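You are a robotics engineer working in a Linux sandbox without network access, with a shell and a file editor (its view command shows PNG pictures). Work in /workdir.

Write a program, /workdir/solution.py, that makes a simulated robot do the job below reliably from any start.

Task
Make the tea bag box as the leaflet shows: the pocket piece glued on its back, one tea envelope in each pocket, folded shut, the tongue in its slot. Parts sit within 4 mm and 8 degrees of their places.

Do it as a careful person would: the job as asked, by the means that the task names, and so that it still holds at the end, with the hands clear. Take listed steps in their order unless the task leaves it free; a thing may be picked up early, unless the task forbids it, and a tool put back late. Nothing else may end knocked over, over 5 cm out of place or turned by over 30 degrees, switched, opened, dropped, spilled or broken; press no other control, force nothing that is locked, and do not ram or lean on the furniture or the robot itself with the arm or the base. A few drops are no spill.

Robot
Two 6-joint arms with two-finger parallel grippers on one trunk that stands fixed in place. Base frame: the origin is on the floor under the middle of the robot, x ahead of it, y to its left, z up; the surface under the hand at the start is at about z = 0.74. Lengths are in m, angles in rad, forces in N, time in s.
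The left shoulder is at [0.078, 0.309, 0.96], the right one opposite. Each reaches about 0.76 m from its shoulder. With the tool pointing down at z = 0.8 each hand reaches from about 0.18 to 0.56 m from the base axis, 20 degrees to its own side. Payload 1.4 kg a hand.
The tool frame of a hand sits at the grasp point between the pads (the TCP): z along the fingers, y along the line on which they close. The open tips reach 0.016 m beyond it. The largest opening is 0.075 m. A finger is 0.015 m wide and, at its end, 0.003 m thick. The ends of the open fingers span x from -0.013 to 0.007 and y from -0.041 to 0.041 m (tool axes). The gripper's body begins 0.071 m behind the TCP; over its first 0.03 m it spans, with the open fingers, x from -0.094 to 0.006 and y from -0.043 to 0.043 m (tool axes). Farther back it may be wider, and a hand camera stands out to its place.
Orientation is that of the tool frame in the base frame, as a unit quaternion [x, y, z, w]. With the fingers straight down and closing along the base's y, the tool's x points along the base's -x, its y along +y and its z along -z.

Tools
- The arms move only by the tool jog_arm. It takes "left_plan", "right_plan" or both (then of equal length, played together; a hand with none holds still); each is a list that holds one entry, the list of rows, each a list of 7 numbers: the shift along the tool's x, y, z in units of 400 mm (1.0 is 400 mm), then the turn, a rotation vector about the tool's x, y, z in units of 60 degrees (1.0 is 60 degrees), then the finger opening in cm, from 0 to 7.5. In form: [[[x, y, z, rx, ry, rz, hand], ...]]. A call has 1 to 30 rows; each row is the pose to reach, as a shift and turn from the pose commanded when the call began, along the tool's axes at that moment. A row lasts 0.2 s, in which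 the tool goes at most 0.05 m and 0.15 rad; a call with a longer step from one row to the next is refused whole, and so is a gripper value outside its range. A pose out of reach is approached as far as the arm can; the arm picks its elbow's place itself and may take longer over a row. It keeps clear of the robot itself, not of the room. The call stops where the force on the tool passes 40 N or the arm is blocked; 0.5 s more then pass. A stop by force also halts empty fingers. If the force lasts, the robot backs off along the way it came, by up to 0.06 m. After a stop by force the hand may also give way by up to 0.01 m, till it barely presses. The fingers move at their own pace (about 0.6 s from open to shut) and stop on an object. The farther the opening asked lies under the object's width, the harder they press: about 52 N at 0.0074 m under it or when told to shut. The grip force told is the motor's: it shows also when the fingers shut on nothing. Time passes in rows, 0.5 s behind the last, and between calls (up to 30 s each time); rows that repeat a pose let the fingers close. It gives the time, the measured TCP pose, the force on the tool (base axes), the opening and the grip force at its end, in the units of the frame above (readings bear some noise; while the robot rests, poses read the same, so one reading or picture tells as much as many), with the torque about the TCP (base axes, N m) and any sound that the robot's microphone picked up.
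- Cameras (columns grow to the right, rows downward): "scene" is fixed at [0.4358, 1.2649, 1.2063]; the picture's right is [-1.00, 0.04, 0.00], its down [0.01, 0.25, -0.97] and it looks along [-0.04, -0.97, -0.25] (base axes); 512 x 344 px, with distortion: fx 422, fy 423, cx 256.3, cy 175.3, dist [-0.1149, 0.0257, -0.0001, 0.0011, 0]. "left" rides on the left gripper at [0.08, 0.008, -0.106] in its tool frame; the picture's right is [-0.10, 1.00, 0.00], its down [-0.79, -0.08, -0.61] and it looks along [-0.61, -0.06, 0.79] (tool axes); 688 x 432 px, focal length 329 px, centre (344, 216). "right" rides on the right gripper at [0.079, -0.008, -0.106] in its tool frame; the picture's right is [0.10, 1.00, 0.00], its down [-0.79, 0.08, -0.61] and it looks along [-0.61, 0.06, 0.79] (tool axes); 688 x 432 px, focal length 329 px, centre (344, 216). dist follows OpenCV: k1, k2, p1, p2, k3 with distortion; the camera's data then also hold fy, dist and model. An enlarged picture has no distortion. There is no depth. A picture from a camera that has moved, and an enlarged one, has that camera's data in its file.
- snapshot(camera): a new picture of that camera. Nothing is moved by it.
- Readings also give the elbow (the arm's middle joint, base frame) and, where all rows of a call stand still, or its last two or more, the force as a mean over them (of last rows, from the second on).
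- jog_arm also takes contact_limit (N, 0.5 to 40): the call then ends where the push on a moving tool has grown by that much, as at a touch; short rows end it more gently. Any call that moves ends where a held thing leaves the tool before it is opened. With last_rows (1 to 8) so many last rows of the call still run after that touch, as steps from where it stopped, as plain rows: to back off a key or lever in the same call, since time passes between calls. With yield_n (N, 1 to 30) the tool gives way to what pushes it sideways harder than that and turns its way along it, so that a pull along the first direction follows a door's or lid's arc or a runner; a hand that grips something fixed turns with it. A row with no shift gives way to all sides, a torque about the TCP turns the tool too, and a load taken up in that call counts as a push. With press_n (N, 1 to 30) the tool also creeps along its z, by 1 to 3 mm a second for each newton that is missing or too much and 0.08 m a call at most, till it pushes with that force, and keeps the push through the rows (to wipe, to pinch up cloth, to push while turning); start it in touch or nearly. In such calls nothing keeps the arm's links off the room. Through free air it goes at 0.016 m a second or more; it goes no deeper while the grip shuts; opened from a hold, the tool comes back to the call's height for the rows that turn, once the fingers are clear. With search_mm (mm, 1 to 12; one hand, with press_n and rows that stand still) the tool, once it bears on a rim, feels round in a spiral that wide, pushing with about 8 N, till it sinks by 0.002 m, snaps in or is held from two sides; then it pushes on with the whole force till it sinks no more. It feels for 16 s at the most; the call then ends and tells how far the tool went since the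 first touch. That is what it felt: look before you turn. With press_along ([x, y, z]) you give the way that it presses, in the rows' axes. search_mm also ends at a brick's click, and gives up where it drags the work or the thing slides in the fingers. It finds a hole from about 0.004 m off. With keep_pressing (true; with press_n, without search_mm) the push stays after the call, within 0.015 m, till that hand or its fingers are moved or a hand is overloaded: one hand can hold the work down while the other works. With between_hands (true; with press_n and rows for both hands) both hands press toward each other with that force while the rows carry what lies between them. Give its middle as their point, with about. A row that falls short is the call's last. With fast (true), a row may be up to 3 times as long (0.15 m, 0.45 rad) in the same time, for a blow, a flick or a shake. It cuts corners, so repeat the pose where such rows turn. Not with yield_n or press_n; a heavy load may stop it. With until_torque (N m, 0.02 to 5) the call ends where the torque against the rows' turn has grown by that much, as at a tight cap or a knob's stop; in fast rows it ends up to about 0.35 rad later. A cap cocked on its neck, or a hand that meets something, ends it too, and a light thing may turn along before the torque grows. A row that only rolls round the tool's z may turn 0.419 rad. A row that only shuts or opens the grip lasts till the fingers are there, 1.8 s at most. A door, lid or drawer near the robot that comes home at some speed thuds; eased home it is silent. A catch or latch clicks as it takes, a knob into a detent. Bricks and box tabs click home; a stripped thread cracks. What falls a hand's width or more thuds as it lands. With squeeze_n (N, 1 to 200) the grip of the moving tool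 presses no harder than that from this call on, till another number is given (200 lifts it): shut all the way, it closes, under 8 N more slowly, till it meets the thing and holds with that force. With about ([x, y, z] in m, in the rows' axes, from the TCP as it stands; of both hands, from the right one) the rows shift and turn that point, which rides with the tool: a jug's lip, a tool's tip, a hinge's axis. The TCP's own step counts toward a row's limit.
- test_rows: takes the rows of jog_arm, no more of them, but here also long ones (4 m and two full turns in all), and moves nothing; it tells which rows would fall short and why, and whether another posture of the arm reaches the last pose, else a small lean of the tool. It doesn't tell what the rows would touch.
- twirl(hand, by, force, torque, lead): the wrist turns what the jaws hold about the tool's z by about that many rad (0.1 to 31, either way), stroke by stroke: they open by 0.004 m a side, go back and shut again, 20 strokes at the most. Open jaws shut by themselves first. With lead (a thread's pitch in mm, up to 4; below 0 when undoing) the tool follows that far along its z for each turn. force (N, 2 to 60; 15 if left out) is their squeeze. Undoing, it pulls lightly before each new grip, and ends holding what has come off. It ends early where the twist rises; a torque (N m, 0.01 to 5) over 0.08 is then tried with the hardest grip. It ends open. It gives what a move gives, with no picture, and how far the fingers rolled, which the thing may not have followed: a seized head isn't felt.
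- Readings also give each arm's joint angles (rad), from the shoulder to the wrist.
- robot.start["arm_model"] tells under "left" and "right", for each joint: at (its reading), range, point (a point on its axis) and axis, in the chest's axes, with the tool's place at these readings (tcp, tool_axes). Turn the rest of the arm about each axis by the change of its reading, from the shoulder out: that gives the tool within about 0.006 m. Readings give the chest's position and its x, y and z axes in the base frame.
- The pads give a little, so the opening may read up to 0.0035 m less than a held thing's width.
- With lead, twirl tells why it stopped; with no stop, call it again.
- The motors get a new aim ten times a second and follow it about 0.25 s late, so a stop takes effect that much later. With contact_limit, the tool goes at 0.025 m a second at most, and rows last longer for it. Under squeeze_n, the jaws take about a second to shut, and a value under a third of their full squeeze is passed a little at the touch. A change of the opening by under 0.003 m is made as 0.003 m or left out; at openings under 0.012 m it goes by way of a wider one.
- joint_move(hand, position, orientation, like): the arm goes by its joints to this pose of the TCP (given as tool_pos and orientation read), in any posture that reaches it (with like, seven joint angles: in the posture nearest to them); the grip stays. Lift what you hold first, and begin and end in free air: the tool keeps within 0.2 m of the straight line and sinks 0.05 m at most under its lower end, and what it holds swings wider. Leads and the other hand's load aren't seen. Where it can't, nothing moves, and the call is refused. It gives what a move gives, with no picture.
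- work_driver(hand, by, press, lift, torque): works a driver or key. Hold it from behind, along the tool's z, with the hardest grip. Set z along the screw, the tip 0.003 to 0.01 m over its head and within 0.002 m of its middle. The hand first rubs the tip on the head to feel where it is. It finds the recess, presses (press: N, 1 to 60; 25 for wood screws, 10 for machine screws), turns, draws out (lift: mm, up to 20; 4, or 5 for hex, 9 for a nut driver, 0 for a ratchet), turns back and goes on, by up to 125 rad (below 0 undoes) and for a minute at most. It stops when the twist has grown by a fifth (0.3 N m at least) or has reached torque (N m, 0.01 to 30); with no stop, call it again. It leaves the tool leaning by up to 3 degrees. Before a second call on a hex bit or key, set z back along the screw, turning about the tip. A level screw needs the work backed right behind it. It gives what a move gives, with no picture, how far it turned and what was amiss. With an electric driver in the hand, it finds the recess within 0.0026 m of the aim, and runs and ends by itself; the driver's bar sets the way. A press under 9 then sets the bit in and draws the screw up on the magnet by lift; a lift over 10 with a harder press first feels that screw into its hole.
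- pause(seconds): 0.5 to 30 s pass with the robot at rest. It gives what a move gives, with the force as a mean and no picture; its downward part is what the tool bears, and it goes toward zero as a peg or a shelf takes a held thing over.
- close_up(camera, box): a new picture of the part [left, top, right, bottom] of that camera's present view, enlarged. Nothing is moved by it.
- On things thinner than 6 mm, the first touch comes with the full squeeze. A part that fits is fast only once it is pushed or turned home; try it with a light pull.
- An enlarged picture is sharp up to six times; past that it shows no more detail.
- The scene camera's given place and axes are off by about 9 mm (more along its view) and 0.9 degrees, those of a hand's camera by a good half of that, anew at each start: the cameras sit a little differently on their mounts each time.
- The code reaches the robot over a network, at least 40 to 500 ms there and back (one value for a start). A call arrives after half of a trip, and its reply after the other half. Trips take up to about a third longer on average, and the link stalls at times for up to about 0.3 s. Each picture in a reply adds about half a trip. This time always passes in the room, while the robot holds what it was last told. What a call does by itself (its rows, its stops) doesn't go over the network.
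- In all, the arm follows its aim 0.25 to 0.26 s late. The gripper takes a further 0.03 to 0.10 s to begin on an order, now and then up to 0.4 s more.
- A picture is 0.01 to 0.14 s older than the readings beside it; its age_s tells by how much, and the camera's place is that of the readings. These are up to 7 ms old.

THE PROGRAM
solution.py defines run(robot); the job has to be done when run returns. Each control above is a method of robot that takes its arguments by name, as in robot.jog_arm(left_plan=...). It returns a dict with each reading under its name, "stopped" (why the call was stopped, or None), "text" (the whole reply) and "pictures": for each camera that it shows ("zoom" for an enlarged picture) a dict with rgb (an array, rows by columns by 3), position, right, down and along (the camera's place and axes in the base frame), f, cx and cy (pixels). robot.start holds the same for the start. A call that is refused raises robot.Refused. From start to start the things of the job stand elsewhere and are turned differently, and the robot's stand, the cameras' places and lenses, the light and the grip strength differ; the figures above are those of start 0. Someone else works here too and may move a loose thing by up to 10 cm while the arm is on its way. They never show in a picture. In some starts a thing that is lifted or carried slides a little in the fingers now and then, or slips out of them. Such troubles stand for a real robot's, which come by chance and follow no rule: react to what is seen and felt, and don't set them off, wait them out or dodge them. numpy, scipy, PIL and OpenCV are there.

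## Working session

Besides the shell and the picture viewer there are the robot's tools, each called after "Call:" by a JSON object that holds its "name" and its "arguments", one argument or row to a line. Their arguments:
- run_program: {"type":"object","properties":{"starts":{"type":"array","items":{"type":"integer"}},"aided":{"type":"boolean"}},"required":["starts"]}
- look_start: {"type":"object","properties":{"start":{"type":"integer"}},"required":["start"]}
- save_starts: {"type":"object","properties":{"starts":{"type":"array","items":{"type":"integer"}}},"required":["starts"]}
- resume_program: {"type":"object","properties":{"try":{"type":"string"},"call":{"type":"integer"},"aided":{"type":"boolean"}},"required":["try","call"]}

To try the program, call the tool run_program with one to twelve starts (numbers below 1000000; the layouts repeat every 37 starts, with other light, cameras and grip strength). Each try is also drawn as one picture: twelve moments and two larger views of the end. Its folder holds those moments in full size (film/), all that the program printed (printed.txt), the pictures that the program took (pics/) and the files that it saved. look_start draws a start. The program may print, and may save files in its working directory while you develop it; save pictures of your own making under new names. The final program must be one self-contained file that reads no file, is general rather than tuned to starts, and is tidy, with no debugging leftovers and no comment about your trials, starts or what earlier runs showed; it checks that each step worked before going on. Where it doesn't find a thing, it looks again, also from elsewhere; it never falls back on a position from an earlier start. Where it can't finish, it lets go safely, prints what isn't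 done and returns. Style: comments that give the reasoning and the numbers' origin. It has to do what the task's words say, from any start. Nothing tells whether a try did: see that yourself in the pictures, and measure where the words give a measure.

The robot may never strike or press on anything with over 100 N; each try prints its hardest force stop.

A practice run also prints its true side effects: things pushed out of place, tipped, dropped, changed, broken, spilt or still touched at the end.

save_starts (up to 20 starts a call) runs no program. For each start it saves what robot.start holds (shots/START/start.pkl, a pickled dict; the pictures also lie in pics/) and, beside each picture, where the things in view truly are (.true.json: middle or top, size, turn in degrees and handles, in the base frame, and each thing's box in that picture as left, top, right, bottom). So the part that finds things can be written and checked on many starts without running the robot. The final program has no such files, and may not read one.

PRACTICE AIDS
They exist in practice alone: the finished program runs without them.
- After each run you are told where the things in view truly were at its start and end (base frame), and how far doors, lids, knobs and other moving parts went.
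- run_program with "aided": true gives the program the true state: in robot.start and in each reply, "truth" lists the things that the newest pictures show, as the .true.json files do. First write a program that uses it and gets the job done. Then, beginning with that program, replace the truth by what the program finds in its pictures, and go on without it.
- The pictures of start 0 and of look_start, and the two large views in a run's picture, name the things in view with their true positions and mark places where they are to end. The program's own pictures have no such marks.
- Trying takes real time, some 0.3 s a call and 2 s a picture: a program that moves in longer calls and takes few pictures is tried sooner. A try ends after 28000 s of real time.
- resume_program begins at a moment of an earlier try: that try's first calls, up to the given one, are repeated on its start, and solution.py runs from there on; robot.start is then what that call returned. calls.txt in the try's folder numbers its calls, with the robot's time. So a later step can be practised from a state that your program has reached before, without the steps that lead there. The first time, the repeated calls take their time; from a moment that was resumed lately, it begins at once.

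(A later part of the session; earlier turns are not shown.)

```bash
cd /workdir; cat src/h_glue.py
```

```text
# ------------------------------------------------------------------------------------------------
# Steps 1 and 2 of the leaflet: the pocket piece is glued on the back panel.
# ------------------------------------------------------------------------------------------------
# Across the pleats from above, with the camera at either end.
TOP_GRIPS = [Pose(vec(12, 0, 22), pointing(yaw, pitch)) for pitch in (0, 15, -15, 28) for yaw in (0, 180)]
# The same for placing the piece: leaning so, the camera sees the blank's far end between the fingers.
PLACING_GRIPS = [Pose(vec(11, 0, 23), pointing(yaw, pitch)) for pitch in (12, 19) for yaw in (0, 180)]
BEADS = (-18, 18)       # v of the two beads of glue; they run from u = -25 to 25, well inside the piece's plate


def upright_grip(pitch):
    """Across the standing piece's pleats. Its plate is wider than the open hand, so the fingers'
    slanting edge (47 degrees off their line) has to pass it, by 6 mm."""
    u = max(0.7 * pitch - 29.5, -19.5)
    return grip_at(HEEL, vec(u, 0, max(11, 6 + (u + 44.5) * np.tan(np.radians(47 - pitch)))), 180, pitch - 90)


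class Gluer(Hands):
    def __init__(self, robot):
        super().__init__(robot)
        self.beads = list(BEADS)        # those that are still to be drawn

    def placing_grips(self, blank):
        """The grips with which the left hand can set the piece on the blank, if that has this pose."""
        return [g for g in PLACING_GRIPS if self.room.ease(
            self.left, [(blank @ g).shifted(Z * h) for h in (0.005, 0.04)] + [blank @ g @ back(0.04)], ("box", "table"), 0.075) > 0.7]

    def fetch_blank(self):
        """If the blank is out of the left hand's easy reach, the shut fingertips drag it nearer."""
        footprint = dotted(BLANK.points)

        def tips(pose, u, arm):
            point = pose @ vec(u, 0, 0)
            return grip_at(HEEL, point, heading(point - arm.chain.base), 20)

        for _ in range(4):
            blank = self.where["box"]
            if self.placing_grips(blank):
                return
            shifts = sorted((vec(x, y, 0) for x in range(-160, 161, 20) for y in range(-160, 161, 20)), key=np.linalg.norm)
            options = [(blank.shifted(d), u, arm) for d in shifts
                       if self.clear_of(blank.shifted(d) @ footprint, ("box",)) > 0.005 and self.placing_grips(blank.shifted(d * 0.75))
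                       for u in (65, -66, 115) for arm in self.arms.values()]          # clear of any glue
            goal, u, arm = first_good(options, lambda o: self.room.ease(
                o[2], [tips(p, *o[1:]).shifted(Z * h) for p in (blank, o[0]) for h in (0, 0.05)], ("box", "table"), 0.0), "fetch the blank")
            self.park(self.room.other(arm))
            arm.opening = 0
            self.room.travel(arm, tips(blank, u, arm).shifted(Z * 0.05))
            if self.sight(self.look(arm), "box") < 0.01:
                arm.creep(tips(blank, u, arm).shifted(Z * 0.004), step=0.015)
                arm.press(5, 0.012)
                for share in np.linspace(0, 1, int(np.linalg.norm(goal.p - blank.p) / 0.01) + 2)[1:]:
                    arm.go(tips(blank.shifted((goal.p - blank.p) * share), u, arm).shifted(Z * (arm.goal @ HEEL - blank.p)[2]))
                    arm.press(5, 0.004)
                arm.go(arm.goal.shifted(Z * 0.05))
                self.put("box", goal)
                self.sight(self.close_look(arm, "box"), "box")
            self.park(arm)
        raise Trouble("the blank cannot be brought within reach")

    def lay_piece(self):
        """The piece stands on its end: it is laid on its back, so that it can be taken from above."""
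        self.fetch_blank()
        self.lay_ready("piece", (0.32, 0.2), self.left, self.placing_grips(self.where["box"]),
                       [upright_grip(pitch) for pitch in (45, 40, 35, 30, 25, 20, 16, 12, 8)], TOP_GRIPS)

    def take_bottle(self):
        arm, bottle = self.left, self.where["bottle"]
        ahead = heading(bottle.p - arm.chain.base) - bottle.yaw
        grip = self.approach(arm, "bottle", [Pose(vec(0, 0, 82), pointing(ahead + yaw, pitch))
                                             for yaw in (0, -20, 20, -40) for pitch in (30, 38, 22, 45)], 0.04)
        arm.creep(self.where["bottle"] @ grip, step=0.015)
        arm.settle(0.001)
        # The bottle is round: its frame is turned so that -x faces the camera.
        self.where["bottle"] = Pose(self.where["bottle"].p, about(Z, heading(arm.pose.R[:, 1]) - 90))
        self.put("hole", self.where["bottle"])
        self.close_on(arm, "bottle")
        taken = arm.pose
        arm.creep(arm.goal.shifted(Z * 0.05), step=0.012)
        self.look_past("bottle", "hole")
        # The way back is the way out, so that the errors of the arm and of the camera cancel.
        self.bottle_home, self.hole_seen = taken @ self.held["bottle"][1], self.where["hole"].p

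    def dry_beads(self):
        """The beads of which less than half shows white."""
        view = self.close_look(self.left, "box")
        self.sight(view, "box")
        white = cv2.dilate(view.mask("white"), np.ones((5, 5), np.uint8))
        shares = [sample(white, view.pixels(self.where["box"] @ np.array([vec(u, v, 1) for u in range(-22, 23, 2)])), 0).mean() for v in BEADS]
        note("  dots", np.array(shares))  # DEV
        return [v for v, share in zip(BEADS, shares) if share < 0.5]

    def glue(self):
        for _ in range(3):
            while self.beads:
                if "bottle" not in self.held:
                    self.take_bottle()
                self.draw_bead(self.beads[0])
                del self.beads[0]
            if "bottle" in self.held:
                self.return_bottle()
            self.beads = self.dry_beads()
            if not self.beads:
                return
        if len(self.beads) == len(BEADS):
            raise Trouble("no glue shows on the blank")

    def draw_bead(self, v):
        """The glue flows where the nozzle is within 4 mm of the card, so the card is felt for first."""
        arm, lift = self.left, 0.0

        def nozzle(u, w):
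            return self.tool_for("bottle", Pose(self.where["box"] @ vec(u, v, w) + Z * lift, about(Z, ahead)))

        ahead = heading(self.where["box"].p - arm.chain.base)
        for _ in range(4):
            self.room.travel(arm, nozzle(-25, 40))
            if self.look_past("bottle", "box") < 0.01:
                break
        arm.creep(nozzle(-25, 6), step=0.015)
        if not arm.press(2, 0.015):
            raise Trouble("the nozzle has not met the card")
        lift = (arm.pose.p - nozzle(-25, -0.4).p)[2]
        note("  lift", lift / MM)  # DEV
        arm.creep(nozzle(-25, 3), step=0.003)
        arm.creep(nozzle(25, 2.5), step=0.008)
        arm.go(nozzle(25, 15))

    def return_bottle(self):
        """The cap has 1.3 mm of play in the hole. Where it bears on the rim, 10 mm higher than at home,
        places round about are tried."""
        arm = self.left

        def home():
            moved = (self.where["hole"].p - self.hole_seen) * (1, 1, 0)
            raised = max(0, self.hole_seen[2] - self.bottle_home.p[2])      # it may have slid as it was lifted
            return self.bottle_home.shifted(moved * (np.linalg.norm(moved) > 0.004) + Z * raised)

        for _ in range(5):
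            self.room.travel(arm, self.tool_for("bottle", home().shifted(Z * 0.045)))
            arm.settle()
            if self.look_past("bottle", "hole") < 0.003:
                break
        for offset in [np.zeros(3)] + [about(Z, a) @ vec(r, 0, 0) for r in (2, 4) for a in range(0, 360, 45)]:
            arm.creep(self.tool_for("bottle", home().shifted(offset + Z * 0.013)), step=0.008)
            arm.settle()
            arm.press(2, 0.02)
            short = (arm.pose @ self.held["bottle"][1]).p - home().p
            note("  home", offset / MM, short / MM, arm.force)  # DEV
            if short[2] < 0.0045:
                break
            arm.go(arm.goal.shifted(Z * 0.008), step=0.008)
            self.check_held("bottle")
        else:
            raise Trouble("the bottle does not go into its holder")
        self.put("hole", None)
        self.let_go("bottle", self.stance("bottle", arm.pose @ self.held["bottle"][1])[1])
        self.sight(self.look(arm), "bottle")

    def hover(self, name, other, place, stages):
        """Bring a held thing down over its place, place(), by stages (height, tolerance). At each it is
        moved until a picture shows it that near."""
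        arm, points = self.arms[self.held[name][0]], self.whole(name)
        self.room.travel(arm, self.tool_for(name, place().shifted(Z * stages[0][0])))
        for height, within in stages:
            for k in range(6):
                arm.creep(self.tool_for(name, place().shifted(Z * height)), step=0.015)
                arm.settle(within / 3)
                self.look_past(name, other)
                miss = arm.pose @ self.held[name][1] @ points - place().shifted(Z * height) @ points
                note("  hover", height, np.linalg.norm(miss[:, :2], axis=1).mean() / MM, miss.mean(0) / MM)  # DEV
                if np.linalg.norm(miss[:, :2], axis=1).mean() < within * (1 + k / 4):
                    break
            else:
                raise Trouble(f"the {name} cannot be brought to its place")

    def gauge_piece(self):
        """Measure the held piece closely, by the end of its plate that shows against the bare table."""
        arm, view = self.left, self.look(self.left)
        self.check_held("piece", view)
        held, camera = self.held["piece"][1], arm.mount()
        end = 44.5 * np.sign((held.inv() @ camera.p)[0])
        zoom = self.enlarge(view, held @ np.array([vec(end, -39, 0), vec(end, 39, 0), vec(end / 3, 0, 0)]), camera)
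        x, shares = fit([(v, shape, "card", lambda x, shape=shape: (held.nudged(x) @ shape.points, camera))
                         for v, shape in ((view, PIECE), (zoom, PLATE))], [0.002] * 3 + [0.02] * 3, ROUGH[1:])
        note("  gauge", shares, x[:3] / MM, np.degrees(x[3:]))  # DEV
        if shares.min() < 0.3:
            raise Trouble("the piece is not to be made out in the hand")
        self.held["piece"], self.pictured["piece"] = (arm.hand, held.nudged(x)), view

    def gauge_blank(self, view):
        """The same for the blank under the piece. Its creases do not show, so its far end is measured."""
        box = self.where["box"]
        far = (TONGUE_END, -95) if (box.inv() @ view.camera.p)[0] > 0 else (140, FRONT_END)
        zoom = self.enlarge(view, box @ np.array([vec(u, v, 0) for u in far for v in (-40, 40)]))
        views = [self.past(v, "piece") for v in (view, zoom)]
        box = locate(views[:1], BLANK, "card", box, UNMOVED)[0]
        box, share = locate(views, BLANK, "card", box, [0.003] * 3 + [0.015] * 3, ROUGH[1:])
        note("  blank", share, box.minus(self.where["box"])[:3] @ box.R / MM)  # DEV
        if share < 0.6:
            raise Trouble("the blank is not to be made out")
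        self.put("box", box)

    def line_up(self):
        """The plate is only 3 mm shorter than the back panel, and if it lies 1 mm off along the blank, its edge
        keeps a wing from folding. The arm cannot be set that closely, so it comes down again and again
        until it happens to stop right. False if the piece has slid in the fingers."""
        arm, corners = self.left, PLATE.points[:4]
        # Once it is let go, the piece comes to lie a little nearer to the camera than it was seen (measured).
        aim = Pose(vec(-1.05 if (self.held["piece"][1].inv() @ arm.mount().p)[0] > 0 else 0.7, 0, 0))

        def miss():
            return ((self.where["box"] @ aim).inv() @ arm.pose @ self.held["piece"][1] @ corners - corners) / MM

        for k in range(30):
            arm.alight(self.tool_for("piece", (self.where["box"] @ aim).shifted(Z * 0.007)))
            within = 0.25 + 0.015 * k
            if k % 5 and np.abs(miss()[:, 0]).max() > within + 0.2:
                continue
            view = self.look(arm)
            if self.has_slid("piece", view):
                return False
            self.gauge_blank(view)
            note("  line up", k, miss()[:, 0], miss().mean(0), miss()[:, 2])  # DEV
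            if np.all(np.abs(miss() - (0, 0, 6.5)) < (within, 1.5, 2.5)):
                return True
        raise Trouble("the piece cannot be brought to its place")

    def place_piece(self):
        arm = self.left
        self.lay_piece()
        self.take(arm, "piece", self.placing_grips(self.where["box"]))
        aside = first_good([arm.goal.shifted(Z * h) for h in (0.06, 0.04, 0.02)],       # above its own shadow
                           lambda p: self.room.ease(arm, [p]), "raise the piece")
        arm.go(aside, step=0.01)
        for _ in range(5):
            self.gauge_piece()
            gauged = self.pictured["piece"]
            self.hover("piece", "box", lambda: self.where["box"], ((0.02, 0.004),))
            if self.pictured["piece"] is gauged and self.line_up():
                break
            self.room.travel(arm, aside)
        else:
            raise Trouble("the piece keeps sliding in the fingers")
        # The glue takes hold within seconds of the first touch, however the piece stands then: so the
        # piece is not pushed into it but let go from these few mm, and falls flat.
        self.let_go("piece", None, 0.04)
        self.glued = True
        self.put("box", self.stance("box", self.where["box"])[1])
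```

```bash
cd /workdir; cat src/c_eyes.py src/d_arm.py
```

```text
# ------------------------------------------------------------------------------------------------
# Seeing. Each thing is told from the table by a ratio of colours, which shadows and exposure leave
# alone, and is located by fitting its model's outline to the edges of that ratio.
# ------------------------------------------------------------------------------------------------
# A colour is log(R/G), log(B/G) and -log(G), less the table's. In the first two, card lies near
# (0.14, 0.23) and up to (0.6, 0.1) in its own shade, the envelopes near (-0.6, -0.1), (0, -0.6) and
# (0.1, 0.7), and white near (-0.3, 0.3). For each tint: weights that give 1 about halfway from the
# table, and bounds on the first two.
TINTS = {"card": ((3.7, 3.7, 0), (-0.03, -1), (2, 0.45)), "green": ((-3, 0, 0), (-2, -0.45), (0, 0.15)),
         "yellow": ((0, -3.3, 0), (-0.3, -2), (0.2, 0)), "purple": ((0, 2.4, 0), (-0.08, 0.47), (0.45, 2)),
         "white": ((-2.7, 2.7, 0), (-2, 0.1), (-0.1, 1)), "pale": ((-1.2, 5.5, 0), (-2, 0.1), (0, 1)),
         "dark": ((0, 0, 1.1), (-2, -2), (2, 2))}


class View:
    """A hand camera's picture with the joint readings and the finger opening that go with it. An enlarged
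    picture takes the table's colour from the whole one."""

    def __init__(self, arm, picture, whole=None):
        self.arm, self.q, self.opening = arm, arm.q, arm.width
        self.rgb = np.asarray(picture["rgb"])
        # Pixel centres are whole numbers here; the camera's data count from the picture's corner.
        self.f, self.centre = picture["f"], np.array([picture["cx"], picture["cy"]]) - 0.5
        self.hidden, self.zoom = np.zeros(self.rgb.shape[:2], np.uint8), self.f / whole.f if whole else 1
        for part in (finger_points(1, self.opening), finger_points(-1, self.opening), HAND_BODY):
            self.hide(part, arm.mount(), 2)
        smooth = cv2.GaussianBlur(self.rgb.astype(np.float32), (0, 0), 0.7) + 8
        logs = np.log(np.dstack([smooth[..., ::2], np.ones_like(self.hidden)]) / smooth[..., 1:2])
        # The table is what lies near (0.28, -0.34).
        wood = logs[(np.abs(logs[..., :2] - (0.32, -0.36)) < (0.12, 0.15)).all(2) & (self.hidden == 0)]
        self.wood = whole.wood if whole else np.median(wood, 0) if len(wood) > 5000 else np.float32((0.28, -0.34, -4.8))
        self.colours = logs - self.wood
        # The same differences without the logarithm: where two colours blur, these mix evenly.
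        self.linear = (np.exp(self.colours) - 1) * smooth[..., 1:2]
        self.colours *= 1 + np.clip(smooth[..., 1:2] - 125, 0, 60) / 100        # bright parts are paler

    @property
    def camera(self):
        return self.arm.camera(self.q)

    def hide(self, points, camera=None, margin=0):
        """Leave out what lies behind the convex body with these corners, and a margin (px) round it."""
        camera = camera or self.camera
        points = points[(camera.inv() @ points)[:, 2] > 0.005]
        if len(points) > 2:
            corners = np.clip(self.pixels(points, camera), -20000, 20000).astype(np.int32)
            cv2.fillConvexPoly(self.hidden, cv2.convexHull(corners), 1)
            cv2.polylines(self.hidden, [cv2.convexHull(corners)], True, 1, round(2 * margin * self.zoom) + 1)

    def pixels(self, points, camera=None):
        d = (camera or self.camera).inv() @ points
        return self.centre + self.f * d[..., :2] / np.maximum(d[..., 2:], 0.002)

    def rays(self, pixels):
        d = (np.asarray(pixels, float) - self.centre) / self.f
        return np.concatenate([d, np.ones_like(d[..., :1])], -1) @ self.camera.R.T

    def on_level(self, pixels, z):
        """Where the lines of sight through these pixels meet a height."""
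        rays, eye = self.rays(pixels), self.camera.p
        return eye + rays * (z - eye[2]) / np.minimum(rays[..., 2:], -0.02)

    def tint(self, colour):
        return self.colours @ np.float32(TINTS[colour][0])

    def mask(self, colour):
        _, low, high = TINTS[colour]
        within = ((self.colours[..., :2] > low) & (self.colours[..., :2] < high)).all(2)
        within &= (self.rgb.max(2) > 25) | (colour == "dark")
        return ((self.tint(colour) > 1) & within & (self.hidden == 0)).astype(np.uint8)

    def shown(self, points, camera=None):
        """The share of these points that the picture shows, or would show from another place."""
        return np.mean(sample(self.hidden, self.pixels(points, camera), 1) == 0)

    def silhouette(self, shape, points, camera=None, scale=1.0):
        corners = (np.clip(self.pixels(points, camera), -20000, 20000) + 0.5) * scale - 0.5
        corners = np.round(corners * 16).astype(np.int32)
        image = np.zeros([round(n * scale) for n in self.hidden.shape], np.uint8)
        for face in shape.faces:
            cv2.fillConvexPoly(image, corners[face], 1, cv2.LINE_8, 4)
        return image

    def outline(self, shape, points, camera):
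        """Samples of the model's outline, every 3 px: the edges' ends, the share of the way between
        them, the pixels and the outward normals."""
        ends = shape.edges[np.all((camera.inv() @ points)[shape.edges, 2] > 0.02, axis=1)]
        a, b = self.pixels(points, camera)[ends].transpose(1, 0, 2)
        length = np.linalg.norm(b - a, axis=1)
        counts = np.clip(np.round(length / 3), 0, 300).astype(int)
        which = np.repeat(np.arange(len(ends)), counts)
        share = (np.arange(len(which)) - np.repeat(np.cumsum(counts) - counts, counts) + 0.5) / counts[which]
        ends, normals = ends[which], (b - a)[which, ::-1] * (1, -1) / length[which, None]
        pixels = self.pixels(along(points, ends, share), camera)
        keep = sample(self.hidden, pixels, 1) == 0
        ends, share, pixels, normals = ends[keep], share[keep], pixels[keep], normals[keep]
        # Drawn three times as large, the silhouette tells to half a pixel which edges bound it.
        drawn = self.silhouette(shape, points, camera, 3.0)
        left, right = (sample(drawn, (pixels + s * normals + 0.5) * 3 - 0.5, 1) for s in (0.5, -0.5))
        keep = np.nonzero(left != right)[0]
        keep = keep[np.unique(np.round(pixels[keep] / 2.5), axis=0, return_index=True)[1]]
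        return ends[keep], share[keep], pixels[keep], normals[keep] * np.where(left[keep] > 0, -1, 1)[:, None]

    def edges(self, colour, pixels, normals, reach):
        """How far along each normal the colour falls off most steeply; nan where it doesn't."""
        steps = np.arange(-reach - 4, reach + 4.1, 0.5)
        line, rows = pixels[:, None] + steps[:, None] * normals[:, None], np.arange(len(pixels))
        fall, even = (-2 * gaussian_filter1d(map_coordinates(image, [line[..., 1], line[..., 0]], order=1, mode="nearest"),
                                             1.6, axis=1, order=1)
                      for image in (np.minimum(self.tint(colour), 2.2), self.linear @ np.float32(TINTS[colour][0])))
        fall[cv2.dilate(sample(self.hidden, line, 1), np.ones((1, 7), np.uint8)) > 0] = 0
        best = 8 + np.argmax((fall * (1 - 0.5 * (steps / (reach + 3)) ** 2))[:, 8:-8], axis=1)
        found = (fall[rows, best] > 0.15) & (fall[rows, best - 1] > 0) & (fall[rows, best + 1] > 0)
        # In the ratios a dark thing seems a pixel smaller all round; the linear colours put that right.
        best += np.argmax(even[rows[:, None], best[:, None] + np.arange(-3, 4)], axis=1) - 3
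        a, b, c = (even[rows, best + k] for k in (-1, 0, 1))
        return np.where(found, steps[best] + np.clip(0.25 * (a - c) / np.minimum(a - 2 * b + c, -1e-9), -0.5, 0.5), np.nan)


def fingertips(views):
    """The pixels of the two fingers' apexes (left one first) in pictures taken with one opening. They
    are the topmost points of what is dark in nearly all of them, within 22 px of their given place."""
    red = np.percentile([view.rgb[..., 0] for view in views], 70, axis=0).astype(np.float32)
    red, tips = cv2.GaussianBlur(cv2.resize(red, None, fx=4, fy=4, interpolation=cv2.INTER_CUBIC), (0, 0), 2), []
    for side in (-1, 1):
        guess = views[0].pixels(apex(side, views[0].opening), views[0].arm.given_mount)
        x0, y0 = np.round(4 * (guess - (34, 40))).astype(int)
        patch = red[y0:y0 + 4 * 86, x0:x0 + 4 * 68]
        dark, light = np.percentile(patch, 2), np.median(patch[:40])
        _, labels, stats, _ = cv2.connectedComponentsWithStats((patch < (dark + light) / 2).astype(np.uint8))
        rooted = [k for k in np.unique(labels[-1]) if k]
        if light < 1.5 * dark or not rooted:
            raise Trouble("the fingertips are not to be made out")
        rows, columns = np.nonzero(labels == max(rooted, key=lambda k: stats[k, cv2.CC_STAT_AREA]))
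        top, middle = rows.min(), columns[rows < rows.min() + 6].mean()
        tips.append((np.array([x0 + middle, y0 + top - 0.5]) + 0.5) / 4 - 0.5)
    return np.array(tips)


def apex(side, opening):
    return APEX * (1, side, 1) + Y * side * opening / 2


def along(points, ends, share):
    return points[ends[:, 0]] * (1 - share[:, None]) + points[ends[:, 1]] * share[:, None]


def sample(image, pixels, outside):
    """The image at the nearest pixels."""
    x, y = np.round(pixels).astype(int).T
    inside = (x >= 0) & (y >= 0) & (x < image.shape[1]) & (y < image.shape[0])
    values = np.where(inside, image[np.clip(y, 0, image.shape[0] - 1), np.clip(x, 0, image.shape[1] - 1)], outside)
    return np.ascontiguousarray(values.T.astype(image.dtype))


def fit(sights, spread, reaches, extra=None, x=None):
    """Fit parameters x (zero at first, with these standard deviations) to outlines in pictures.
    sights lists (view, shape, colour, place), where place(x) gives the shape's points and the
    camera. Edges are sought within each reach (px) in turn. extra(x) may add more residuals.
    Returns x and, for each sight, the share of its outline that has an edge within 1.5 px."""
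    spread = np.asarray(spread, float)
    x = np.zeros(len(spread)) if x is None else x
    for reach in reaches:
        matches, totals = [], []
        for view, shape, colour, place in sights:
            ends, share, pixels, normals = view.outline(shape, *place(x))
            offset = view.edges(colour, pixels, normals, reach) if len(ends) else np.zeros(0)
            ok = np.isfinite(offset)
            matches.append((ends[ok], share[ok], pixels[ok] + normals[ok] * offset[ok, None], normals[ok]))
            totals.append(len(ends))

        def misses(x):
            result = []
            for (view, _, _, place), (ends, share, found, normals) in zip(sights, matches):
                points, camera = place(x)
                result.append(np.sum((view.pixels(along(points, ends, share), camera) - found) * normals, 1))
            return result

        def residuals(x):
            return np.concatenate(misses(x) + [x / spread] + ([extra(x)] if extra else []))

        count, r = sum(len(m[0]) for m in matches), residuals(x)
        slopes = np.array([(residuals(x + step) - r) * 100 for step in np.diag(spread / 100)]).T
        # Least squares on the linear model, reweighted so that stray edges lose their say.
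        change, weights = np.zeros(len(x)), np.ones(len(r))
        for scale in np.geomspace(reach, max(0.5, reach / 8), 6):
            weights[:count] = 1 / np.sqrt(1 + ((r + slopes @ change)[:count] / scale) ** 2) / max(1, reach / 4)
            change = np.linalg.lstsq(slopes * weights[:, None], -r * weights, rcond=None)[0]
        x = x + change * spread
    return x, np.array([np.sum(np.abs(m) < 1.5) / max(total, 25) for m, total in zip(misses(x), totals)])


FINE, ROUGH = (5, 3, 2), (18, 12, 8, 5, 3, 2)
# What is left open for a thing on the table: the arm's own error in height and tilt is small.
ON_TABLE = (0.02, 0.02, 0.0008, 0.005, 0.005, 0.3)
UNMOVED = (0.002, 0.002, 0.0015, 0.005, 0.005, 0.03)
ROUGHLY_ON_TABLE = (0.03, 0.03, 0.004, 0.02, 0.02, 0.3)


def locate(views, shape, colour, pose, spread=ON_TABLE, reaches=ROUGH, points=None):
    """The pose of a rigid thing near the given one, and the share of its outline that fits."""
    points = shape.points if points is None else points
    sights = [(v, shape, colour, lambda x, camera=v.camera: (pose.nudged(x) @ points, camera)) for v in views]
    x, shares = fit(sights, spread, reaches)
    return pose.nudged(x), shares.max()


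def locate_box(views, pose, angles, spread, slack, reaches=ROUGH):
    """The same for the box, with the angles of its creases, which may be off by about slack (degrees).
    The share is that of the last view."""
    sights = [(v, BOX, "card", lambda x, camera=v.camera: (pose.nudged(x) @ BOX.folded(angles + x[6:]), camera)) for v in views]
    x, shares = fit(sights, np.r_[spread, slack * np.ones(5)], reaches)
    return pose.nudged(x), angles + x[6:], shares[-1]


def locate_held(view, marks, held):
    """The same for a thing in the view's own hand, in the tool's frame; marks lists (shape, its points,
    colour). Between the pads it can slide along x and z and turn about y: such changes are tried."""
    camera, best = view.arm.mount(), (0.0, held)
    for dx, dz, dr in [(0, 0, 0), (0, 0.012, 0), (0.012, 0, 0), (-0.012, 0, 0), (0, 0, 0.3), (0, 0, -0.3), (0, 0, 0.6), (0, 0, -0.6)]:
        start = Pose(TIP + (dx, 0, dz), turn(Y * dr)) @ Pose(-TIP) @ held
        sights = [(view, shape, colour, lambda x, points=points: (Pose().nudged(x) @ start @ points, camera))
                  for shape, points, colour in marks]
        x, shares = fit(sights, (0.005, 0.001, 0.005, 0.01, 0.1, 0.01), ROUGH)
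        pose, score = Pose().nudged(x) @ start, shares.mean()
        if marks[0][0] is ENVELOPE:         # its label's edge can pass for its own: its colour must not run on
            drawn = cv2.dilate(view.silhouette(ENVELOPE, pose @ ENVELOPE.points, camera), np.ones((5, 5), np.uint8)) > 0
            labels = cv2.connectedComponents(view.mask(marks[0][2]))[1]
            blob = np.isin(labels, labels[drawn]) & (labels > 0)
            score -= 2 * np.sum(blob & ~drawn) / max(blob.sum(), 1)
        best = max(best, (score - 0.05 * (best[0] > 0), pose), key=lambda entry: entry[0])
        if best[0] > 0.75:
            break
    return best[1], best[0]


def unmoved(before, view, region):
    """Whether the fine shading inside a region matches best at the same height in both pictures."""
    logs = [np.log(v.rgb[..., 0].astype(np.float32) + 8) for v in (before, view)]
    a, b = (np.tanh(10 * (cv2.GaussianBlur(g, (0, 0), 1) - cv2.GaussianBlur(g, (0, 0), 3))) for g in logs)
    region = cv2.erode(region & (1 - view.hidden), np.ones((7, 7), np.uint8)) > 0
    match = [np.corrcoef(a[region], np.roll(b, k, 0)[region])[0, 1] for k in range(-8, 9)]
    note("  unmoved", np.argmax(match) - 8, max(match))  # DEV
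    return abs(np.argmax(match) - 8) <= 1 and max(match) > 0.5


def search(view, shape, points, mask, stances, turns, allowed):
    """Candidates [(overlap, pose)], best first, for a thing that may be at any allowed place, in one
    of the stances (poses at the right height) and turned in any way. Each blob of the mask is
    compared with the model's silhouette, in a picture of a quarter the size."""
    camera, scale = view.camera, 0.25
    mask, hidden = (cv2.resize(m.astype(np.float32), None, fx=scale, fy=scale, interpolation=cv2.INTER_AREA) > 0.3
                    for m in (mask, view.hidden))
    count, labels = cv2.connectedComponents(cv2.morphologyEx(mask.astype(np.uint8), cv2.MORPH_CLOSE, np.ones((3, 3), np.uint8)))
    middle, found = (points.min(0) + points.max(0)) / 2, []

    def centre_of(region, z):
        rows, columns = np.nonzero(region)
        return view.on_level((np.array([columns.mean(), rows.mean()]) + 0.5) / scale - 0.5, z)

    for k in range(1, count):
        blob = np.zeros(mask.shape, np.uint8)       # filled, since labels and glue make holes in it
        cv2.fillConvexPoly(blob, cv2.convexHull(cv2.findNonZero((labels == k).astype(np.uint8))), 1)
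        blob = (blob > 0) & ~hidden
        for stance in stances if blob.sum() > 15 else []:
            z = (stance @ middle)[2]
            target = centre_of(blob, z)
            for angle in turns if allowed(target) else []:
                pose = Pose(R=about(Z, angle)) @ stance
                pose = pose.shifted(target - pose @ middle)
                for last in [False] * 4 + [True]:
                    drawn = (view.silhouette(shape, pose @ points, camera, scale) > 0) & ~hidden
                    if not drawn.any():
                        break
                    if last:
                        found.append((np.sum(drawn & (mask | blob)) / np.sum(drawn | blob), pose))
                    else:
                        pose = pose.shifted(target - centre_of(drawn, z))
    return sorted(found, key=lambda entry: -entry[0])


# ------------------------------------------------------------------------------------------------
# The arms. The readings come from the motors, so the true pose is modelled: an offset in each joint,
# a shift and tilt of the arm's foot, a shift and turn of the camera on its mount, a shift of the hand.
# Bench.calibrate finds these numbers; all poses outside this class are true poses.
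# ------------------------------------------------------------------------------------------------
class Trouble(Exception):
    """A step has not worked, or cannot be done as things stand."""


ERROR_SPREAD = np.r_[0.01, [0.04] * 5, [0.008] * 3, [0.015] * 2, [0.005] * 3, [0.008] * 3, 0.0015, 0.0015, 0.004]
# The joints give under the hand's weight, by so many rad for each metre of its lever (measured).
GIVE = np.array([0, 0.017, 0.014, 0.08, 0.09, 0])
FRICTION = 2.5      # N; in free air the upward force reads up to so much, from the joints' friction
# Balls (x, y, z, radius in mm, tool frame) that cover the hand's body, its motor and its camera.
HAND_BALLS = np.array([(x, y, -82, 27) for x in (-70, -44, -16) for y in (-26, 26)]
                      + [(-44, 0, z, 36) for z in (-115, -145, -175)]
                      + [(80, 0, -106, 25), (50, 0, -116, 14), (20, 0, -124, 14)]) * MM

FINGER_BALLS = np.array([(x, 0.8 * r, z, r) for x, z, r in (
    (-3, 11, 4), (-3, -5, 8), (-22, -8, 8), (-5, -30, 12), (-42, -30, 12), (-5, -50, 14), (-75, -52, 14))]) * MM


class Arm:
    clicks = 0      # how many have been heard

    def __init__(self, robot, hand):
        self.robot, self.hand, self.chain = robot, hand, Chain(robot.start, hand)
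        self.error = np.zeros(len(ERROR_SPREAD))
        self.note(robot.start)
        picture = robot.start["pictures"][hand]
        axes = Rotation.from_matrix(np.transpose([picture["right"], picture["down"], picture["along"]])).as_matrix()
        self.given_mount = self.chain.forward(self.q).inv() @ Pose(picture["position"], axes)
        self.command = self.q           # the joint angles of the pose last commanded
        self.trim = np.zeros(6)         # what has to be commanded on top to arrive, in the joints
        self.goal = self.pose
        self.opening = 7.5 if self.width > 0.07 else 100 * self.width       # as commanded, cm
        self.load = np.zeros((0, 3))    # points of the held thing, in the tool's frame

    def note(self, reply):
        read = Pose(reply[self.hand + "_tool_pos"], Rotation.from_quat(reply[self.hand + "_orientation"]).as_matrix())
        self.q = self.chain.inverse(read)[0]
        self.width, self.squeeze = reply[self.hand + "_width"], reply[self.hand + "_gripper_force"]
        self.force = np.array(reply[self.hand + "_force"])

    def offsets(self, q, error):
        """True minus read joint angles."""
        tool, points, axes = self.chain.forward(q, True)
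        lever = tool @ vec(-35, 0, -95) - points
        return error[:6] + GIVE * (lever[:, 0] * axes[:, 1] - lever[:, 1] * axes[:, 0])

    def foot(self, error):
        R = turn(np.r_[error[9:11], 0])
        return Pose(self.chain.base - R @ self.chain.base + error[6:9], R)

    def tool(self, q, error=None):
        error = self.error if error is None else error
        return self.foot(error) @ self.chain.forward(q + self.offsets(q, error)) @ Pose(error[17:])

    def mount(self, error=None):
        return self.given_mount.nudged((self.error if error is None else error)[11:17])

    def camera(self, q, error=None):
        return self.tool(q, error) @ self.mount(error)

    @property
    def pose(self):
        return self.tool(self.q)

    def joints_for(self, pose):
        """The readings at which the tool truly has this pose."""
        q, room = self.chain.inverse(self.foot(self.error).inv() @ pose @ Pose(-self.error[17:]))
        if room < -0.1 or self.room(pose) < -0.01:
            raise Trouble(f"the {self.hand} hand cannot reach {pose}")
        return q - self.offsets(q, self.error)

    def room(self, pose):
        """How far (rad) the pose is from the end of the arm's range, whichever way it is read."""
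        q, room = self.chain.inverse(self.foot(self.error).inv() @ pose @ Pose(-self.error[17:]))
        q = q - self.error[:6]
        return min(room, np.min(q - self.chain.limits[:, 0]), np.min(self.chain.limits[:, 1] - q))

    def balls(self, q, opening=None):
        """Balls (x, y, z, radius) at these joint angles: those of the hand's body and the forearm,
        and those of the fingers and their load."""
        tool, points, _ = self.chain.forward(q + self.error[:6], True)
        tool, points = self.foot(self.error) @ tool @ Pose(self.error[17:]), self.foot(self.error) @ points
        half = (self.width if opening is None else opening) / 2
        fingers = np.r_[FINGER_BALLS + (0, half, 0, 0), (FINGER_BALLS + (0, half, 0, 0)) * (1, -1, 1, 1),
                        np.c_[self.load, np.zeros(len(self.load))]]
        links = [(*points[4], 0.042), (*points[3], 0.045)] + [
            (*(points[3] + (points[2] - points[3]) * s), 0.036) for s in (0.25, 0.5, 0.75, 1)]
        return np.r_[np.c_[tool @ HAND_BALLS[:, :3], HAND_BALLS[:, 3]], links], np.c_[tool @ fingers[:, :3], fingers[:, 3]]

    def bulk(self):
        return np.concatenate(self.balls(self.q))

    def play(self, path, **options):
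        """Command these joint angles, one a row. False if the call was stopped or fell short."""
        for first in range(0, len(path), 30):
            origin, part = self.chain.forward(self.command).inv(), path[first:first + 30]
            steps = [origin @ self.chain.forward(q) for q in part]
            rows = [[*map(float, step.p / 0.4), *map(float, rotvec(step.R) / np.radians(60)), float(self.opening)]
                    for step in steps]
            reply = self.robot.jog_arm(**{self.hand + "_plan": [rows]}, **options)
            self.note(reply)
            self.clicks += "heard: click" in reply["text"]
            if reply["stopped"] or "out of reach" in reply["text"]:
                self.command, self.goal = self.q, self.pose
                return False
            self.command = part[-1]
        return True

    def through(self, joints, step=0.03, **options):
        """Pass through these joint readings, in rows of at most step and 0.12 rad (the limit is 0.15)."""
        path, low, high = [self.command], self.chain.limits[:, 0] + 0.005, self.chain.limits[:, 1] - 0.005
        for q in joints:
            a, b = path[-1], np.clip(q + self.trim, low, high)
            poses = [self.chain.forward(a + (b - a) * s) for s in np.linspace(0, 1, 6)]
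            moves = np.array([n.minus(p) for p, n in zip(poses, poses[1:])]) * 5
            rows = int(max(np.linalg.norm(moves[:, :3], axis=1).max() / step,
                           np.linalg.norm(moves[:, 3:], axis=1).max() / 0.12)) + 1
            path += [a + (b - a) * (i + 1) / rows for i in range(rows)]
        self.goal = self.tool(joints[-1])
        return self.play(path[1:], **options)

    def go(self, *poses, step=0.02, **options):
        """Straight lines from the last goal through these poses. False if the call was stopped."""
        joints, at = [], self.goal
        for pose in poses:
            d = pose.minus(at)
            count = int(max(np.linalg.norm(d[:3]) / step, np.linalg.norm(d[3:]) / 0.1) * 1.05) + 1
            joints += [self.joints_for(at.nudged(d * (i + 1) / count)) for i in range(count)]
            at = pose
        done = self.through(joints, step * 1.5, **options)
        if done:
            self.goal = poses[-1]
        return done

    def settle(self, within=0.0005, tries=5):
        """The joints' friction leaves the tool off its goal: add what is missing to the command."""
        goal = self.goal
        for _ in range(tries):
            miss = goal.minus(self.pose)
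            if np.linalg.norm(miss[:3]) < within and np.linalg.norm(miss[3:]) < within * 20:
                break
            self.trim = np.clip(self.trim + 0.8 * (self.joints_for(goal) - self.q), -0.025, 0.025)
            if not self.go(goal):
                break

    def alight(self, pose):
        """Come down to a pose from 10 mm above it, with every joint on the move. The friction then leaves the
        tool off by much the same each time, so that a few repeats bring it to within some tenths of a mm."""
        q = self.joints_for(pose)
        above = self.joints_for(pose.shifted(Z * 0.01)) - q
        above = np.where(above > -0.003, np.maximum(above, 0.015), np.minimum(above, -0.015))
        self.play([q + self.trim + above * s for s in (0.5, 1, 1, 0.75, 0.5, 0.25, 0, 0)])
        self.rest()
        self.goal, self.trim = pose, np.clip(self.trim + 0.4 * (q - self.q), -0.025, 0.025)

    def creep(self, *poses, step=0.006):
        """Along straight lines in short calls, each of which makes up for the lag of the one before."""
        for pose in poses:
            start, d = self.goal, pose.minus(self.goal)
            count = int(max(np.linalg.norm(d[:3]) / step, np.linalg.norm(d[3:]) / (10 * step))) + 1
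            for i in range(count):
                self.trim = np.clip(self.trim + 0.5 * (self.joints_for(self.goal) - self.q), -0.03, 0.03)
                if not self.go(start.nudged(d * (i + 1) / count), step=step / 2):
                    raise Trouble(f"the {self.hand} hand was stopped")

    def press(self, force, reach):
        """Step down until the tool pushes with this force; False if nothing is met within reach.
        The push lasts until the next move."""
        start = self.pose.p[2]
        while self.force[2] < force + FRICTION and start - self.pose.p[2] < reach and start - self.goal.p[2] < reach + 0.02:
            self.go(self.goal.shifted(Z * -0.0015))
        self.goal = Pose((*self.goal.p[:2], self.pose.p[2]), self.goal.R)
        return self.force[2] >= force + FRICTION

    def fingers(self, cm, **options):
        """Set the opening and wait until the fingers have stopped."""
        self.opening = cm
        for _ in range(8):
            before = self.width
            self.play([self.command] * 2, **options)
            if abs(self.width - cm / 100) < 0.0012 or (abs(self.width - before) < 0.0003 and self.squeeze > 1.5):
                break

    def rest(self):
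        """The arm creeps on for a second or so after a move: wait until it stands."""
        for _ in range(6):
            before = self.q
            self.note(self.robot.pause(seconds=0.5))
            if np.abs(self.q - before).max() < 0.002:
                break

    def look(self):
        """A picture; it is older than its readings, so the arm has to be at rest."""
        self.rest()
        return View(self, self.robot.snapshot(camera=self.hand)["pictures"][self.hand])
```

```bash
cd /workdir; cat src/e_room.py src/g_handle.py
```

```text
# ------------------------------------------------------------------------------------------------
# The room. The robot does not keep clear of it by itself, so each thing is kept as a block.
# ------------------------------------------------------------------------------------------------
def block(pose, points):
    """The block round some points of a frame: (pose of its middle, half sizes)."""
    low, high = np.min(points, 0), np.max(points, 0)
    return pose @ Pose((low + high) / 2), (high - low) / 2


def first_good(options, ease, what):
    """The first option with an ease of 1, or else the best."""
    best = (0.15, None)
    for option in options:
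        best = max(best, (ease(option), option), key=lambda entry: entry[0])
        if best[0] >= 1:
            break
    note("  ease", what, best[0])  # DEV
    if best[1] is None:
        raise Trouble(f"no room to {what}")
    return best[1]


class Room:
    def __init__(self, arms):
        self.arms = arms
        # The plate that the arms stand on, as the cameras show it.
        self.blocks = {"plate": block(Pose(), [(-0.3, -0.45, 0.7), (0.16, 0.45, 0.87)])}

    def gap(self, balls, without=(), beside=None):
        """The least distance from these balls to the table, the blocks and another set of balls."""
        gaps = [] if "table" in without else [balls[:, 2] - TABLE - balls[:, 3]]
        for name, (pose, half) in self.blocks.items():
            if name not in without:
                out = np.abs(pose.inv() @ balls[:, :3]) - half
                gaps.append(np.linalg.norm(np.maximum(out, 0), axis=1) + np.minimum(out.max(1), 0) - balls[:, 3])
        if beside is not None:
            apart = np.linalg.norm(balls[:, None, :3] - beside[:, :3], axis=2) - beside[:, 3]
            gaps.append(apart.min(1) - balls[:, 3])
        return np.min(gaps)

    def other(self, arm):
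        return self.arms["left" if arm.hand == "right" else "right"]

    def ease(self, arm, poses, near=(), opening=None, beside=None):
        """How comfortably the arm takes all these poses: 1 stands for 0.1 rad left in every joint
        and 15 mm round the hand, and below 0 a pose is out of reach or touches something. The
        fingers and their load may come close to the things named in near. If the box is among them, it is
        left out altogether, so that places to which it is yet to be taken can be rated."""
        least = np.inf
        for pose in poses:
            least = min(least, arm.room(pose) / 0.1)
            if least <= 0:
                return least
        for pose in poses:
            body, fingers = arm.balls(arm.joints_for(pose), opening)
            least = min(least, self.gap(body, {"box"} & set(near), beside) / 0.015, self.gap(fingers, near, beside) / 0.015)
            if least <= 0:
                break
        return least

    def travel(self, arm, pose, step=0.035):
        """Take the arm by its joints to a pose; it rises at either end as far as it must to keep clear."""
        other = self.other(arm)
        beside, ends = other.bulk(), (arm.joints_for(arm.goal), arm.joints_for(pose))
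        opening = max(arm.width, arm.opening / 100)

        def gap(q):
            return self.gap(np.concatenate(arm.balls(q, opening)), beside=beside)

        def raised(q, height):
            """Straight up, and as far back toward the arm's base as its reach asks for."""
            at = arm.tool(q)
            for back in (0, 0.03, 0.06, 0.1, 0.15, 0.2):
                above = at.shifted(Z * height + unit((arm.chain.base - at.p) * (1, 1, 0)) * back)
                if arm.room(above) > 0.02:
                    return [arm.joints_for(above)]
            return [np.clip(q - np.array([0, 3, 0, 0, 0, 0]) * height, *arm.chain.limits.T)]

        wanted, best = min(0.02, gap(ends[0]) - 0.002, gap(ends[1]) - 0.002), (-np.inf, None)
        heights = (0, 0.03, 0.07, 0.12, 0.18)
        for up, down in sorted(((a, b) for a in heights for b in heights), key=sum):
            way = [ends[0], *(raised(ends[0], up) if up else []), *(raised(ends[1], down) if down else []), ends[1]]
            path = [a + (b - a) * s for a, b in zip(way, way[1:])
                    for s in np.linspace(0, 1, int(np.abs(b - a).max() / 0.06) + 3)]
            # Away from the ends a full 20 mm is asked for, since things may not be quite where they seem.
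            tips = np.array([arm.chain.forward(q).p for q in path])
            away = np.minimum(*(np.linalg.norm(tips - tips[k], axis=1) for k in (0, -1)))
            spare = min(gap(q) - min(0.02, wanted + max(0, d - 0.02) / 4) for q, d in zip(path, away))
            best = max(best, (spare, way), key=lambda entry: entry[0])
            if spare >= 0:
                break
        if best[0] < -0.012:
            raise Trouble(f"no clear way for the {arm.hand} hand")
        arm.trim = np.zeros(6)
        if not arm.through(best[1][1:], step):
            raise Trouble(f"the {arm.hand} hand was stopped on its way")
        arm.goal = pose


# ------------------------------------------------------------------------------------------------
# Taking, carrying and laying down. A grip is the tool's pose in the thing's frame.
# ------------------------------------------------------------------------------------------------
# For each thing: its parts with their colours, the squeeze (N; light, since card buckles) and the opening that it gives.
HANDLING = {"piece": ([(PIECE, "card")], 8, 0.068), "box": ([(BOX, "card")], 8, 0.068),
            "bottle": ([(BOTTLE, "pale"), (NOZZLE, "green"), (BAND, "green")], 28, 0.029),
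            **{colour: ([(ENVELOPE, colour)], 5, 0.055) for colour in ORDER}}
SUPPORTS = ("glue board", "holder", "rack", "bars -90", "bars 0", "bars 90")        # what things stand on or in


def grip_at(part, point, yaw, pitch):
    """The pose with these angles at which a part of the tool (TOE, say) is at a point."""
    R = pointing(yaw, pitch)
    return Pose(point - R @ part, R)


def back(distance):
    return Pose(Z * -distance)


def hinged(point, degrees):
    """A turn about the y axis through a point; positive takes what lies beyond it in +x down."""
    R = about(Y, degrees)
    return Pose(point - R @ point, R)


def dotted(points):
    """Points all over the block round a thing, for telling whether it is clear of other things."""
    low, high = points.min(0), points.max(0)
    axes = [np.linspace(a, b, int((b - a) / 0.03) + 2) for a, b in zip(low, high)]
    return np.stack(np.meshgrid(*axes), -1).reshape(-1, 3)


class Hands(Bench):
    def __init__(self, robot):
        super().__init__(robot)
        self.held = {}      # the name of each thing in a hand: (the hand, its pose in the tool's frame)
        self.pictured = {}  # and the picture in which that was measured

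    def clear_of(self, points, without):
        return self.room.gap(np.c_[points, np.zeros(len(points))], ("table", *without))

    def grip_ease(self, arm, name, pose, grip):
        tool, near = pose @ grip, () if pose.R[2, 2] > 0.7 and name != "bottle" else SUPPORTS
        return self.room.ease(arm, [tool, tool @ back(0.06), tool.shifted(Z * 0.04)], (name, "table", *near), 0.075)

    def approach(self, arm, name, grips, gap):
        """Bring the open hand up to a thing, looking on the way, since it may have been moved. The hand
        stops short by gap of the first of the grips that is within easy reach. Returns that grip."""
        arm.opening = 7.5
        for _ in range(4):
            grip = first_good(grips, lambda g: self.grip_ease(arm, name, self.where[name], g), f"take the {name}")
            self.room.travel(arm, self.where[name] @ grip @ back(0.06))
            if self.sight(self.look(arm), name) < 0.01:
                break
        else:
            raise Trouble(f"the {name} does not keep its place")
        for _ in range(4):
            arm.creep(self.where[name] @ grip @ back(gap), step=0.02)
            arm.settle()
            if self.sight(self.look(arm), name) > 0.015:
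                raise Trouble(f"the {name} has been moved")
            miss = arm.pose.inv() @ self.where[name] @ grip @ back(gap)
            if abs(miss.p[1]) < 0.001 and np.linalg.norm(miss.p) < 0.003:
                break
        return grip

    def lies_flat(self, name):
        return self.where[name].R[2, 2] > 0.7

    def take(self, arm, name, grips):
        """Take a thing by one of these grips and lift it clear."""
        if name in ORDER and self.lies_flat(name):
            # It is only 5 mm thick, so the open fingers feel for the table on either side of it.
            grip = self.approach(arm, name, grips, 0.02)
            arm.creep((self.where[name] @ grip).shifted(Z * 0.004), step=0.008)
            arm.settle()
            if not arm.press(2, 0.012):
                raise Trouble("the fingers have not met the table")
            note("  table at", (arm.pose @ TOE)[2] / MM, arm.force)  # DEV
            arm.go(arm.goal.shifted(Z * -0.001))
        else:
            grip = self.approach(arm, name, grips, 0.035)
            arm.creep(self.where[name] @ grip, step=0.011)
        self.close_on(arm, name)
        arm.go(arm.goal.shifted(Z * 0.03), step=0.009)

    def close_on(self, arm, name):
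        _, squeeze, width = HANDLING[name]
        arm.fingers(0, squeeze_n=squeeze)
        note("  shut on", name, arm.width, arm.squeeze, arm.force)  # DEV
        if abs(arm.width - width) > 0.004:
            raise Trouble(f"the fingers have missed the {name}")
        held = arm.pose.inv() @ self.where[name]
        self.held[name] = (arm.hand, held.shifted(-Y * held.p[1]))      # the fingers have centred it
        self.put(name, None)
        self.pictured.pop(name, None)
        arm.load = held @ dotted(self.whole(name))

    def marks(self, name):
        return [(shape, BOX.folded(self.angles) if shape is BOX else shape.points, colour) for shape, colour in HANDLING[name][0]]

    def whole(self, name):
        return np.concatenate([points for _, points, _ in self.marks(name)])

    def has_slid(self, name, view):
        """Whether a held thing sits otherwise than when it was last measured."""
        hand, held = self.held[name]
        arm, (shape, points, _) = self.arms[hand], self.marks(name)[0]
        if arm.width < HANDLING[name][2] - 0.006:
            raise Trouble(f"the {name} has slipped out")
        return name not in self.pictured or not unmoved(self.pictured[name], view, view.silhouette(shape, held @ points, arm.mount()))

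    def check_held(self, name, view=None):
        """Measure how a thing sits in the fingers now. Returns how far it has slid."""
        hand, before = self.held[name]
        arm, points = self.arms[hand], self.whole(name)
        view = view or self.look(arm)
        if not self.has_slid(name, view):
            return 0.0
        held, share = locate_held(view, self.marks(name), before)
        note("  held", name, share, held, held.minus(before)[:3] / MM, np.degrees(held.minus(before)[3:]))  # DEV
        if share < 0.4:
            raise Trouble(f"the {name} is not to be made out in the hand")
        self.held[name], self.pictured[name], arm.load = (hand, held), view, held @ dotted(points)
        return np.linalg.norm(held @ points - before @ points, axis=1).max()

    def past(self, view, name):
        """A picture with a held thing left out."""
        view, margin = copy.copy(view), np.ones((round(4 * view.zoom) + 3,) * 2, np.uint8)
        for shape, points, _ in self.marks(name):
            view.hidden = view.hidden | cv2.dilate(view.silhouette(shape, self.held[name][1] @ points, view.arm.mount()), margin)
        return view

    def look_past(self, name, other):
        """One picture for both a held thing and what it is brought to. Returns how far either was off."""
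        view = self.look(self.arms[self.held[name][0]])
        slid = self.check_held(name, view)
        return max(slid, self.sight(self.past(view, name), other))

    def tool_for(self, name, pose):
        """The tool's pose that puts the held thing at a pose."""
        return pose @ self.held[name][1].inv()

    def let_go(self, name, pose, rise=0.06):
        """Open, note the thing at this pose and draw the hand back along its fingers."""
        arm = self.arms[self.held.pop(name)[0]]
        arm.fingers(7.5)
        arm.load = np.zeros((0, 3))
        self.put(name, pose)
        for away in (arm.goal @ back(rise), arm.goal.shifted(Z * rise), arm.goal @ back(rise / 2)):
            if arm.room(away) > 0:
                arm.go(away, step=0.012)
                break

    def lay_down(self, name, aim, taker, next_grips):
        """Lay a held thing on its back, on a free spot near aim where the taker can take it again by
        one of next_grips. If it was taken upright, the wrist can seldom turn the whole right angle, so
        the thing is set aslant on its lower edge and pressed flat, turning between the pads."""
        hand, held = self.held[name]
        arm, points = self.arms[hand], self.whole(name)
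        edge, footprint = np.array([points[:, 0].max(), 0, points[:, 2].min()]), dotted(points)
        pads = TIP - Z * 0.009

        def way(flat, tilt):
            """The tool keeps its angle while the pads go down in an arc; they stop above the table."""
            start = self.tool_for(name, flat @ hinged(edge, tilt))
            arc = [start.shifted(self.tool_for(name, flat @ hinged(edge, t)) @ pads - start @ pads)
                   for t in np.linspace(tilt, 0, 4)]
            return [p.shifted(Z * max(0, TABLE + 0.002 - (p @ np.array([TOE, HEEL]))[:, 2].min())) for p in arc]

        def ease(option):
            flat, tilt = option
            poses = way(flat, tilt)
            least = self.room.ease(arm, [poses[-1], poses[0], poses[0].shifted(Z * 0.03), poses[-1] @ back(0.05)], ("table",), 0.075)
            return least if least < 0.15 else min(least, max(self.grip_ease(taker, name, flat, grip) for grip in next_grips))

        spots = [Pose((x, y, TABLE - edge[2]), about(Z, yaw)) for x, y, yaw in
                 np.random.default_rng(0).uniform((0.24, aim[1] - 0.3, -180), (0.5, aim[1] + 0.3, 180), (2500, 3))]
        spots = [p for p in spots if self.clear_of(p @ footprint, ()) > 0.012]
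        options = sorted(((p, tilt) for p in spots for tilt in (5, 10, 25, 40, 50)),
                         key=lambda o: np.linalg.norm(o[0].p[:2] - aim) + 0.003 * o[1])
        load, arm.load = arm.load, np.zeros((0, 3))
        try:
            flat, tilt = first_good(options, ease, f"lay the {name} down")
        finally:
            arm.load = load
        note("  lay", flat, tilt)  # DEV
        self.room.travel(arm, way(flat, tilt)[0].shifted(Z * 0.03))
        self.check_held(name)
        arm.go(*way(flat, tilt), step=0.006)
        self.let_go(name, flat)
        self.sight(self.look(arm), name)

    def lay_ready(self, name, aim, taker, next_grips, standing_grips, lying_grips):
        """See to it that a thing lies where the taker can take it by one of next_grips."""
        def ease(arm, grips):
            return max(self.grip_ease(arm, name, self.where[name], grip) for grip in grips)

        if name not in self.held:
            if self.lies_flat(name) and ease(taker, next_grips) > 0.3:
                return
            grips = lying_grips if self.lies_flat(name) else standing_grips
            arm = taker if ease(taker, grips) > 0.15 else self.room.other(taker)
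            self.park(self.room.other(arm))
            self.take(arm, name, grips)
        arm = self.arms[self.held[name][0]]
        self.lay_down(name, aim, taker, next_grips)
        if arm is not taker:
            self.park(arm)
```

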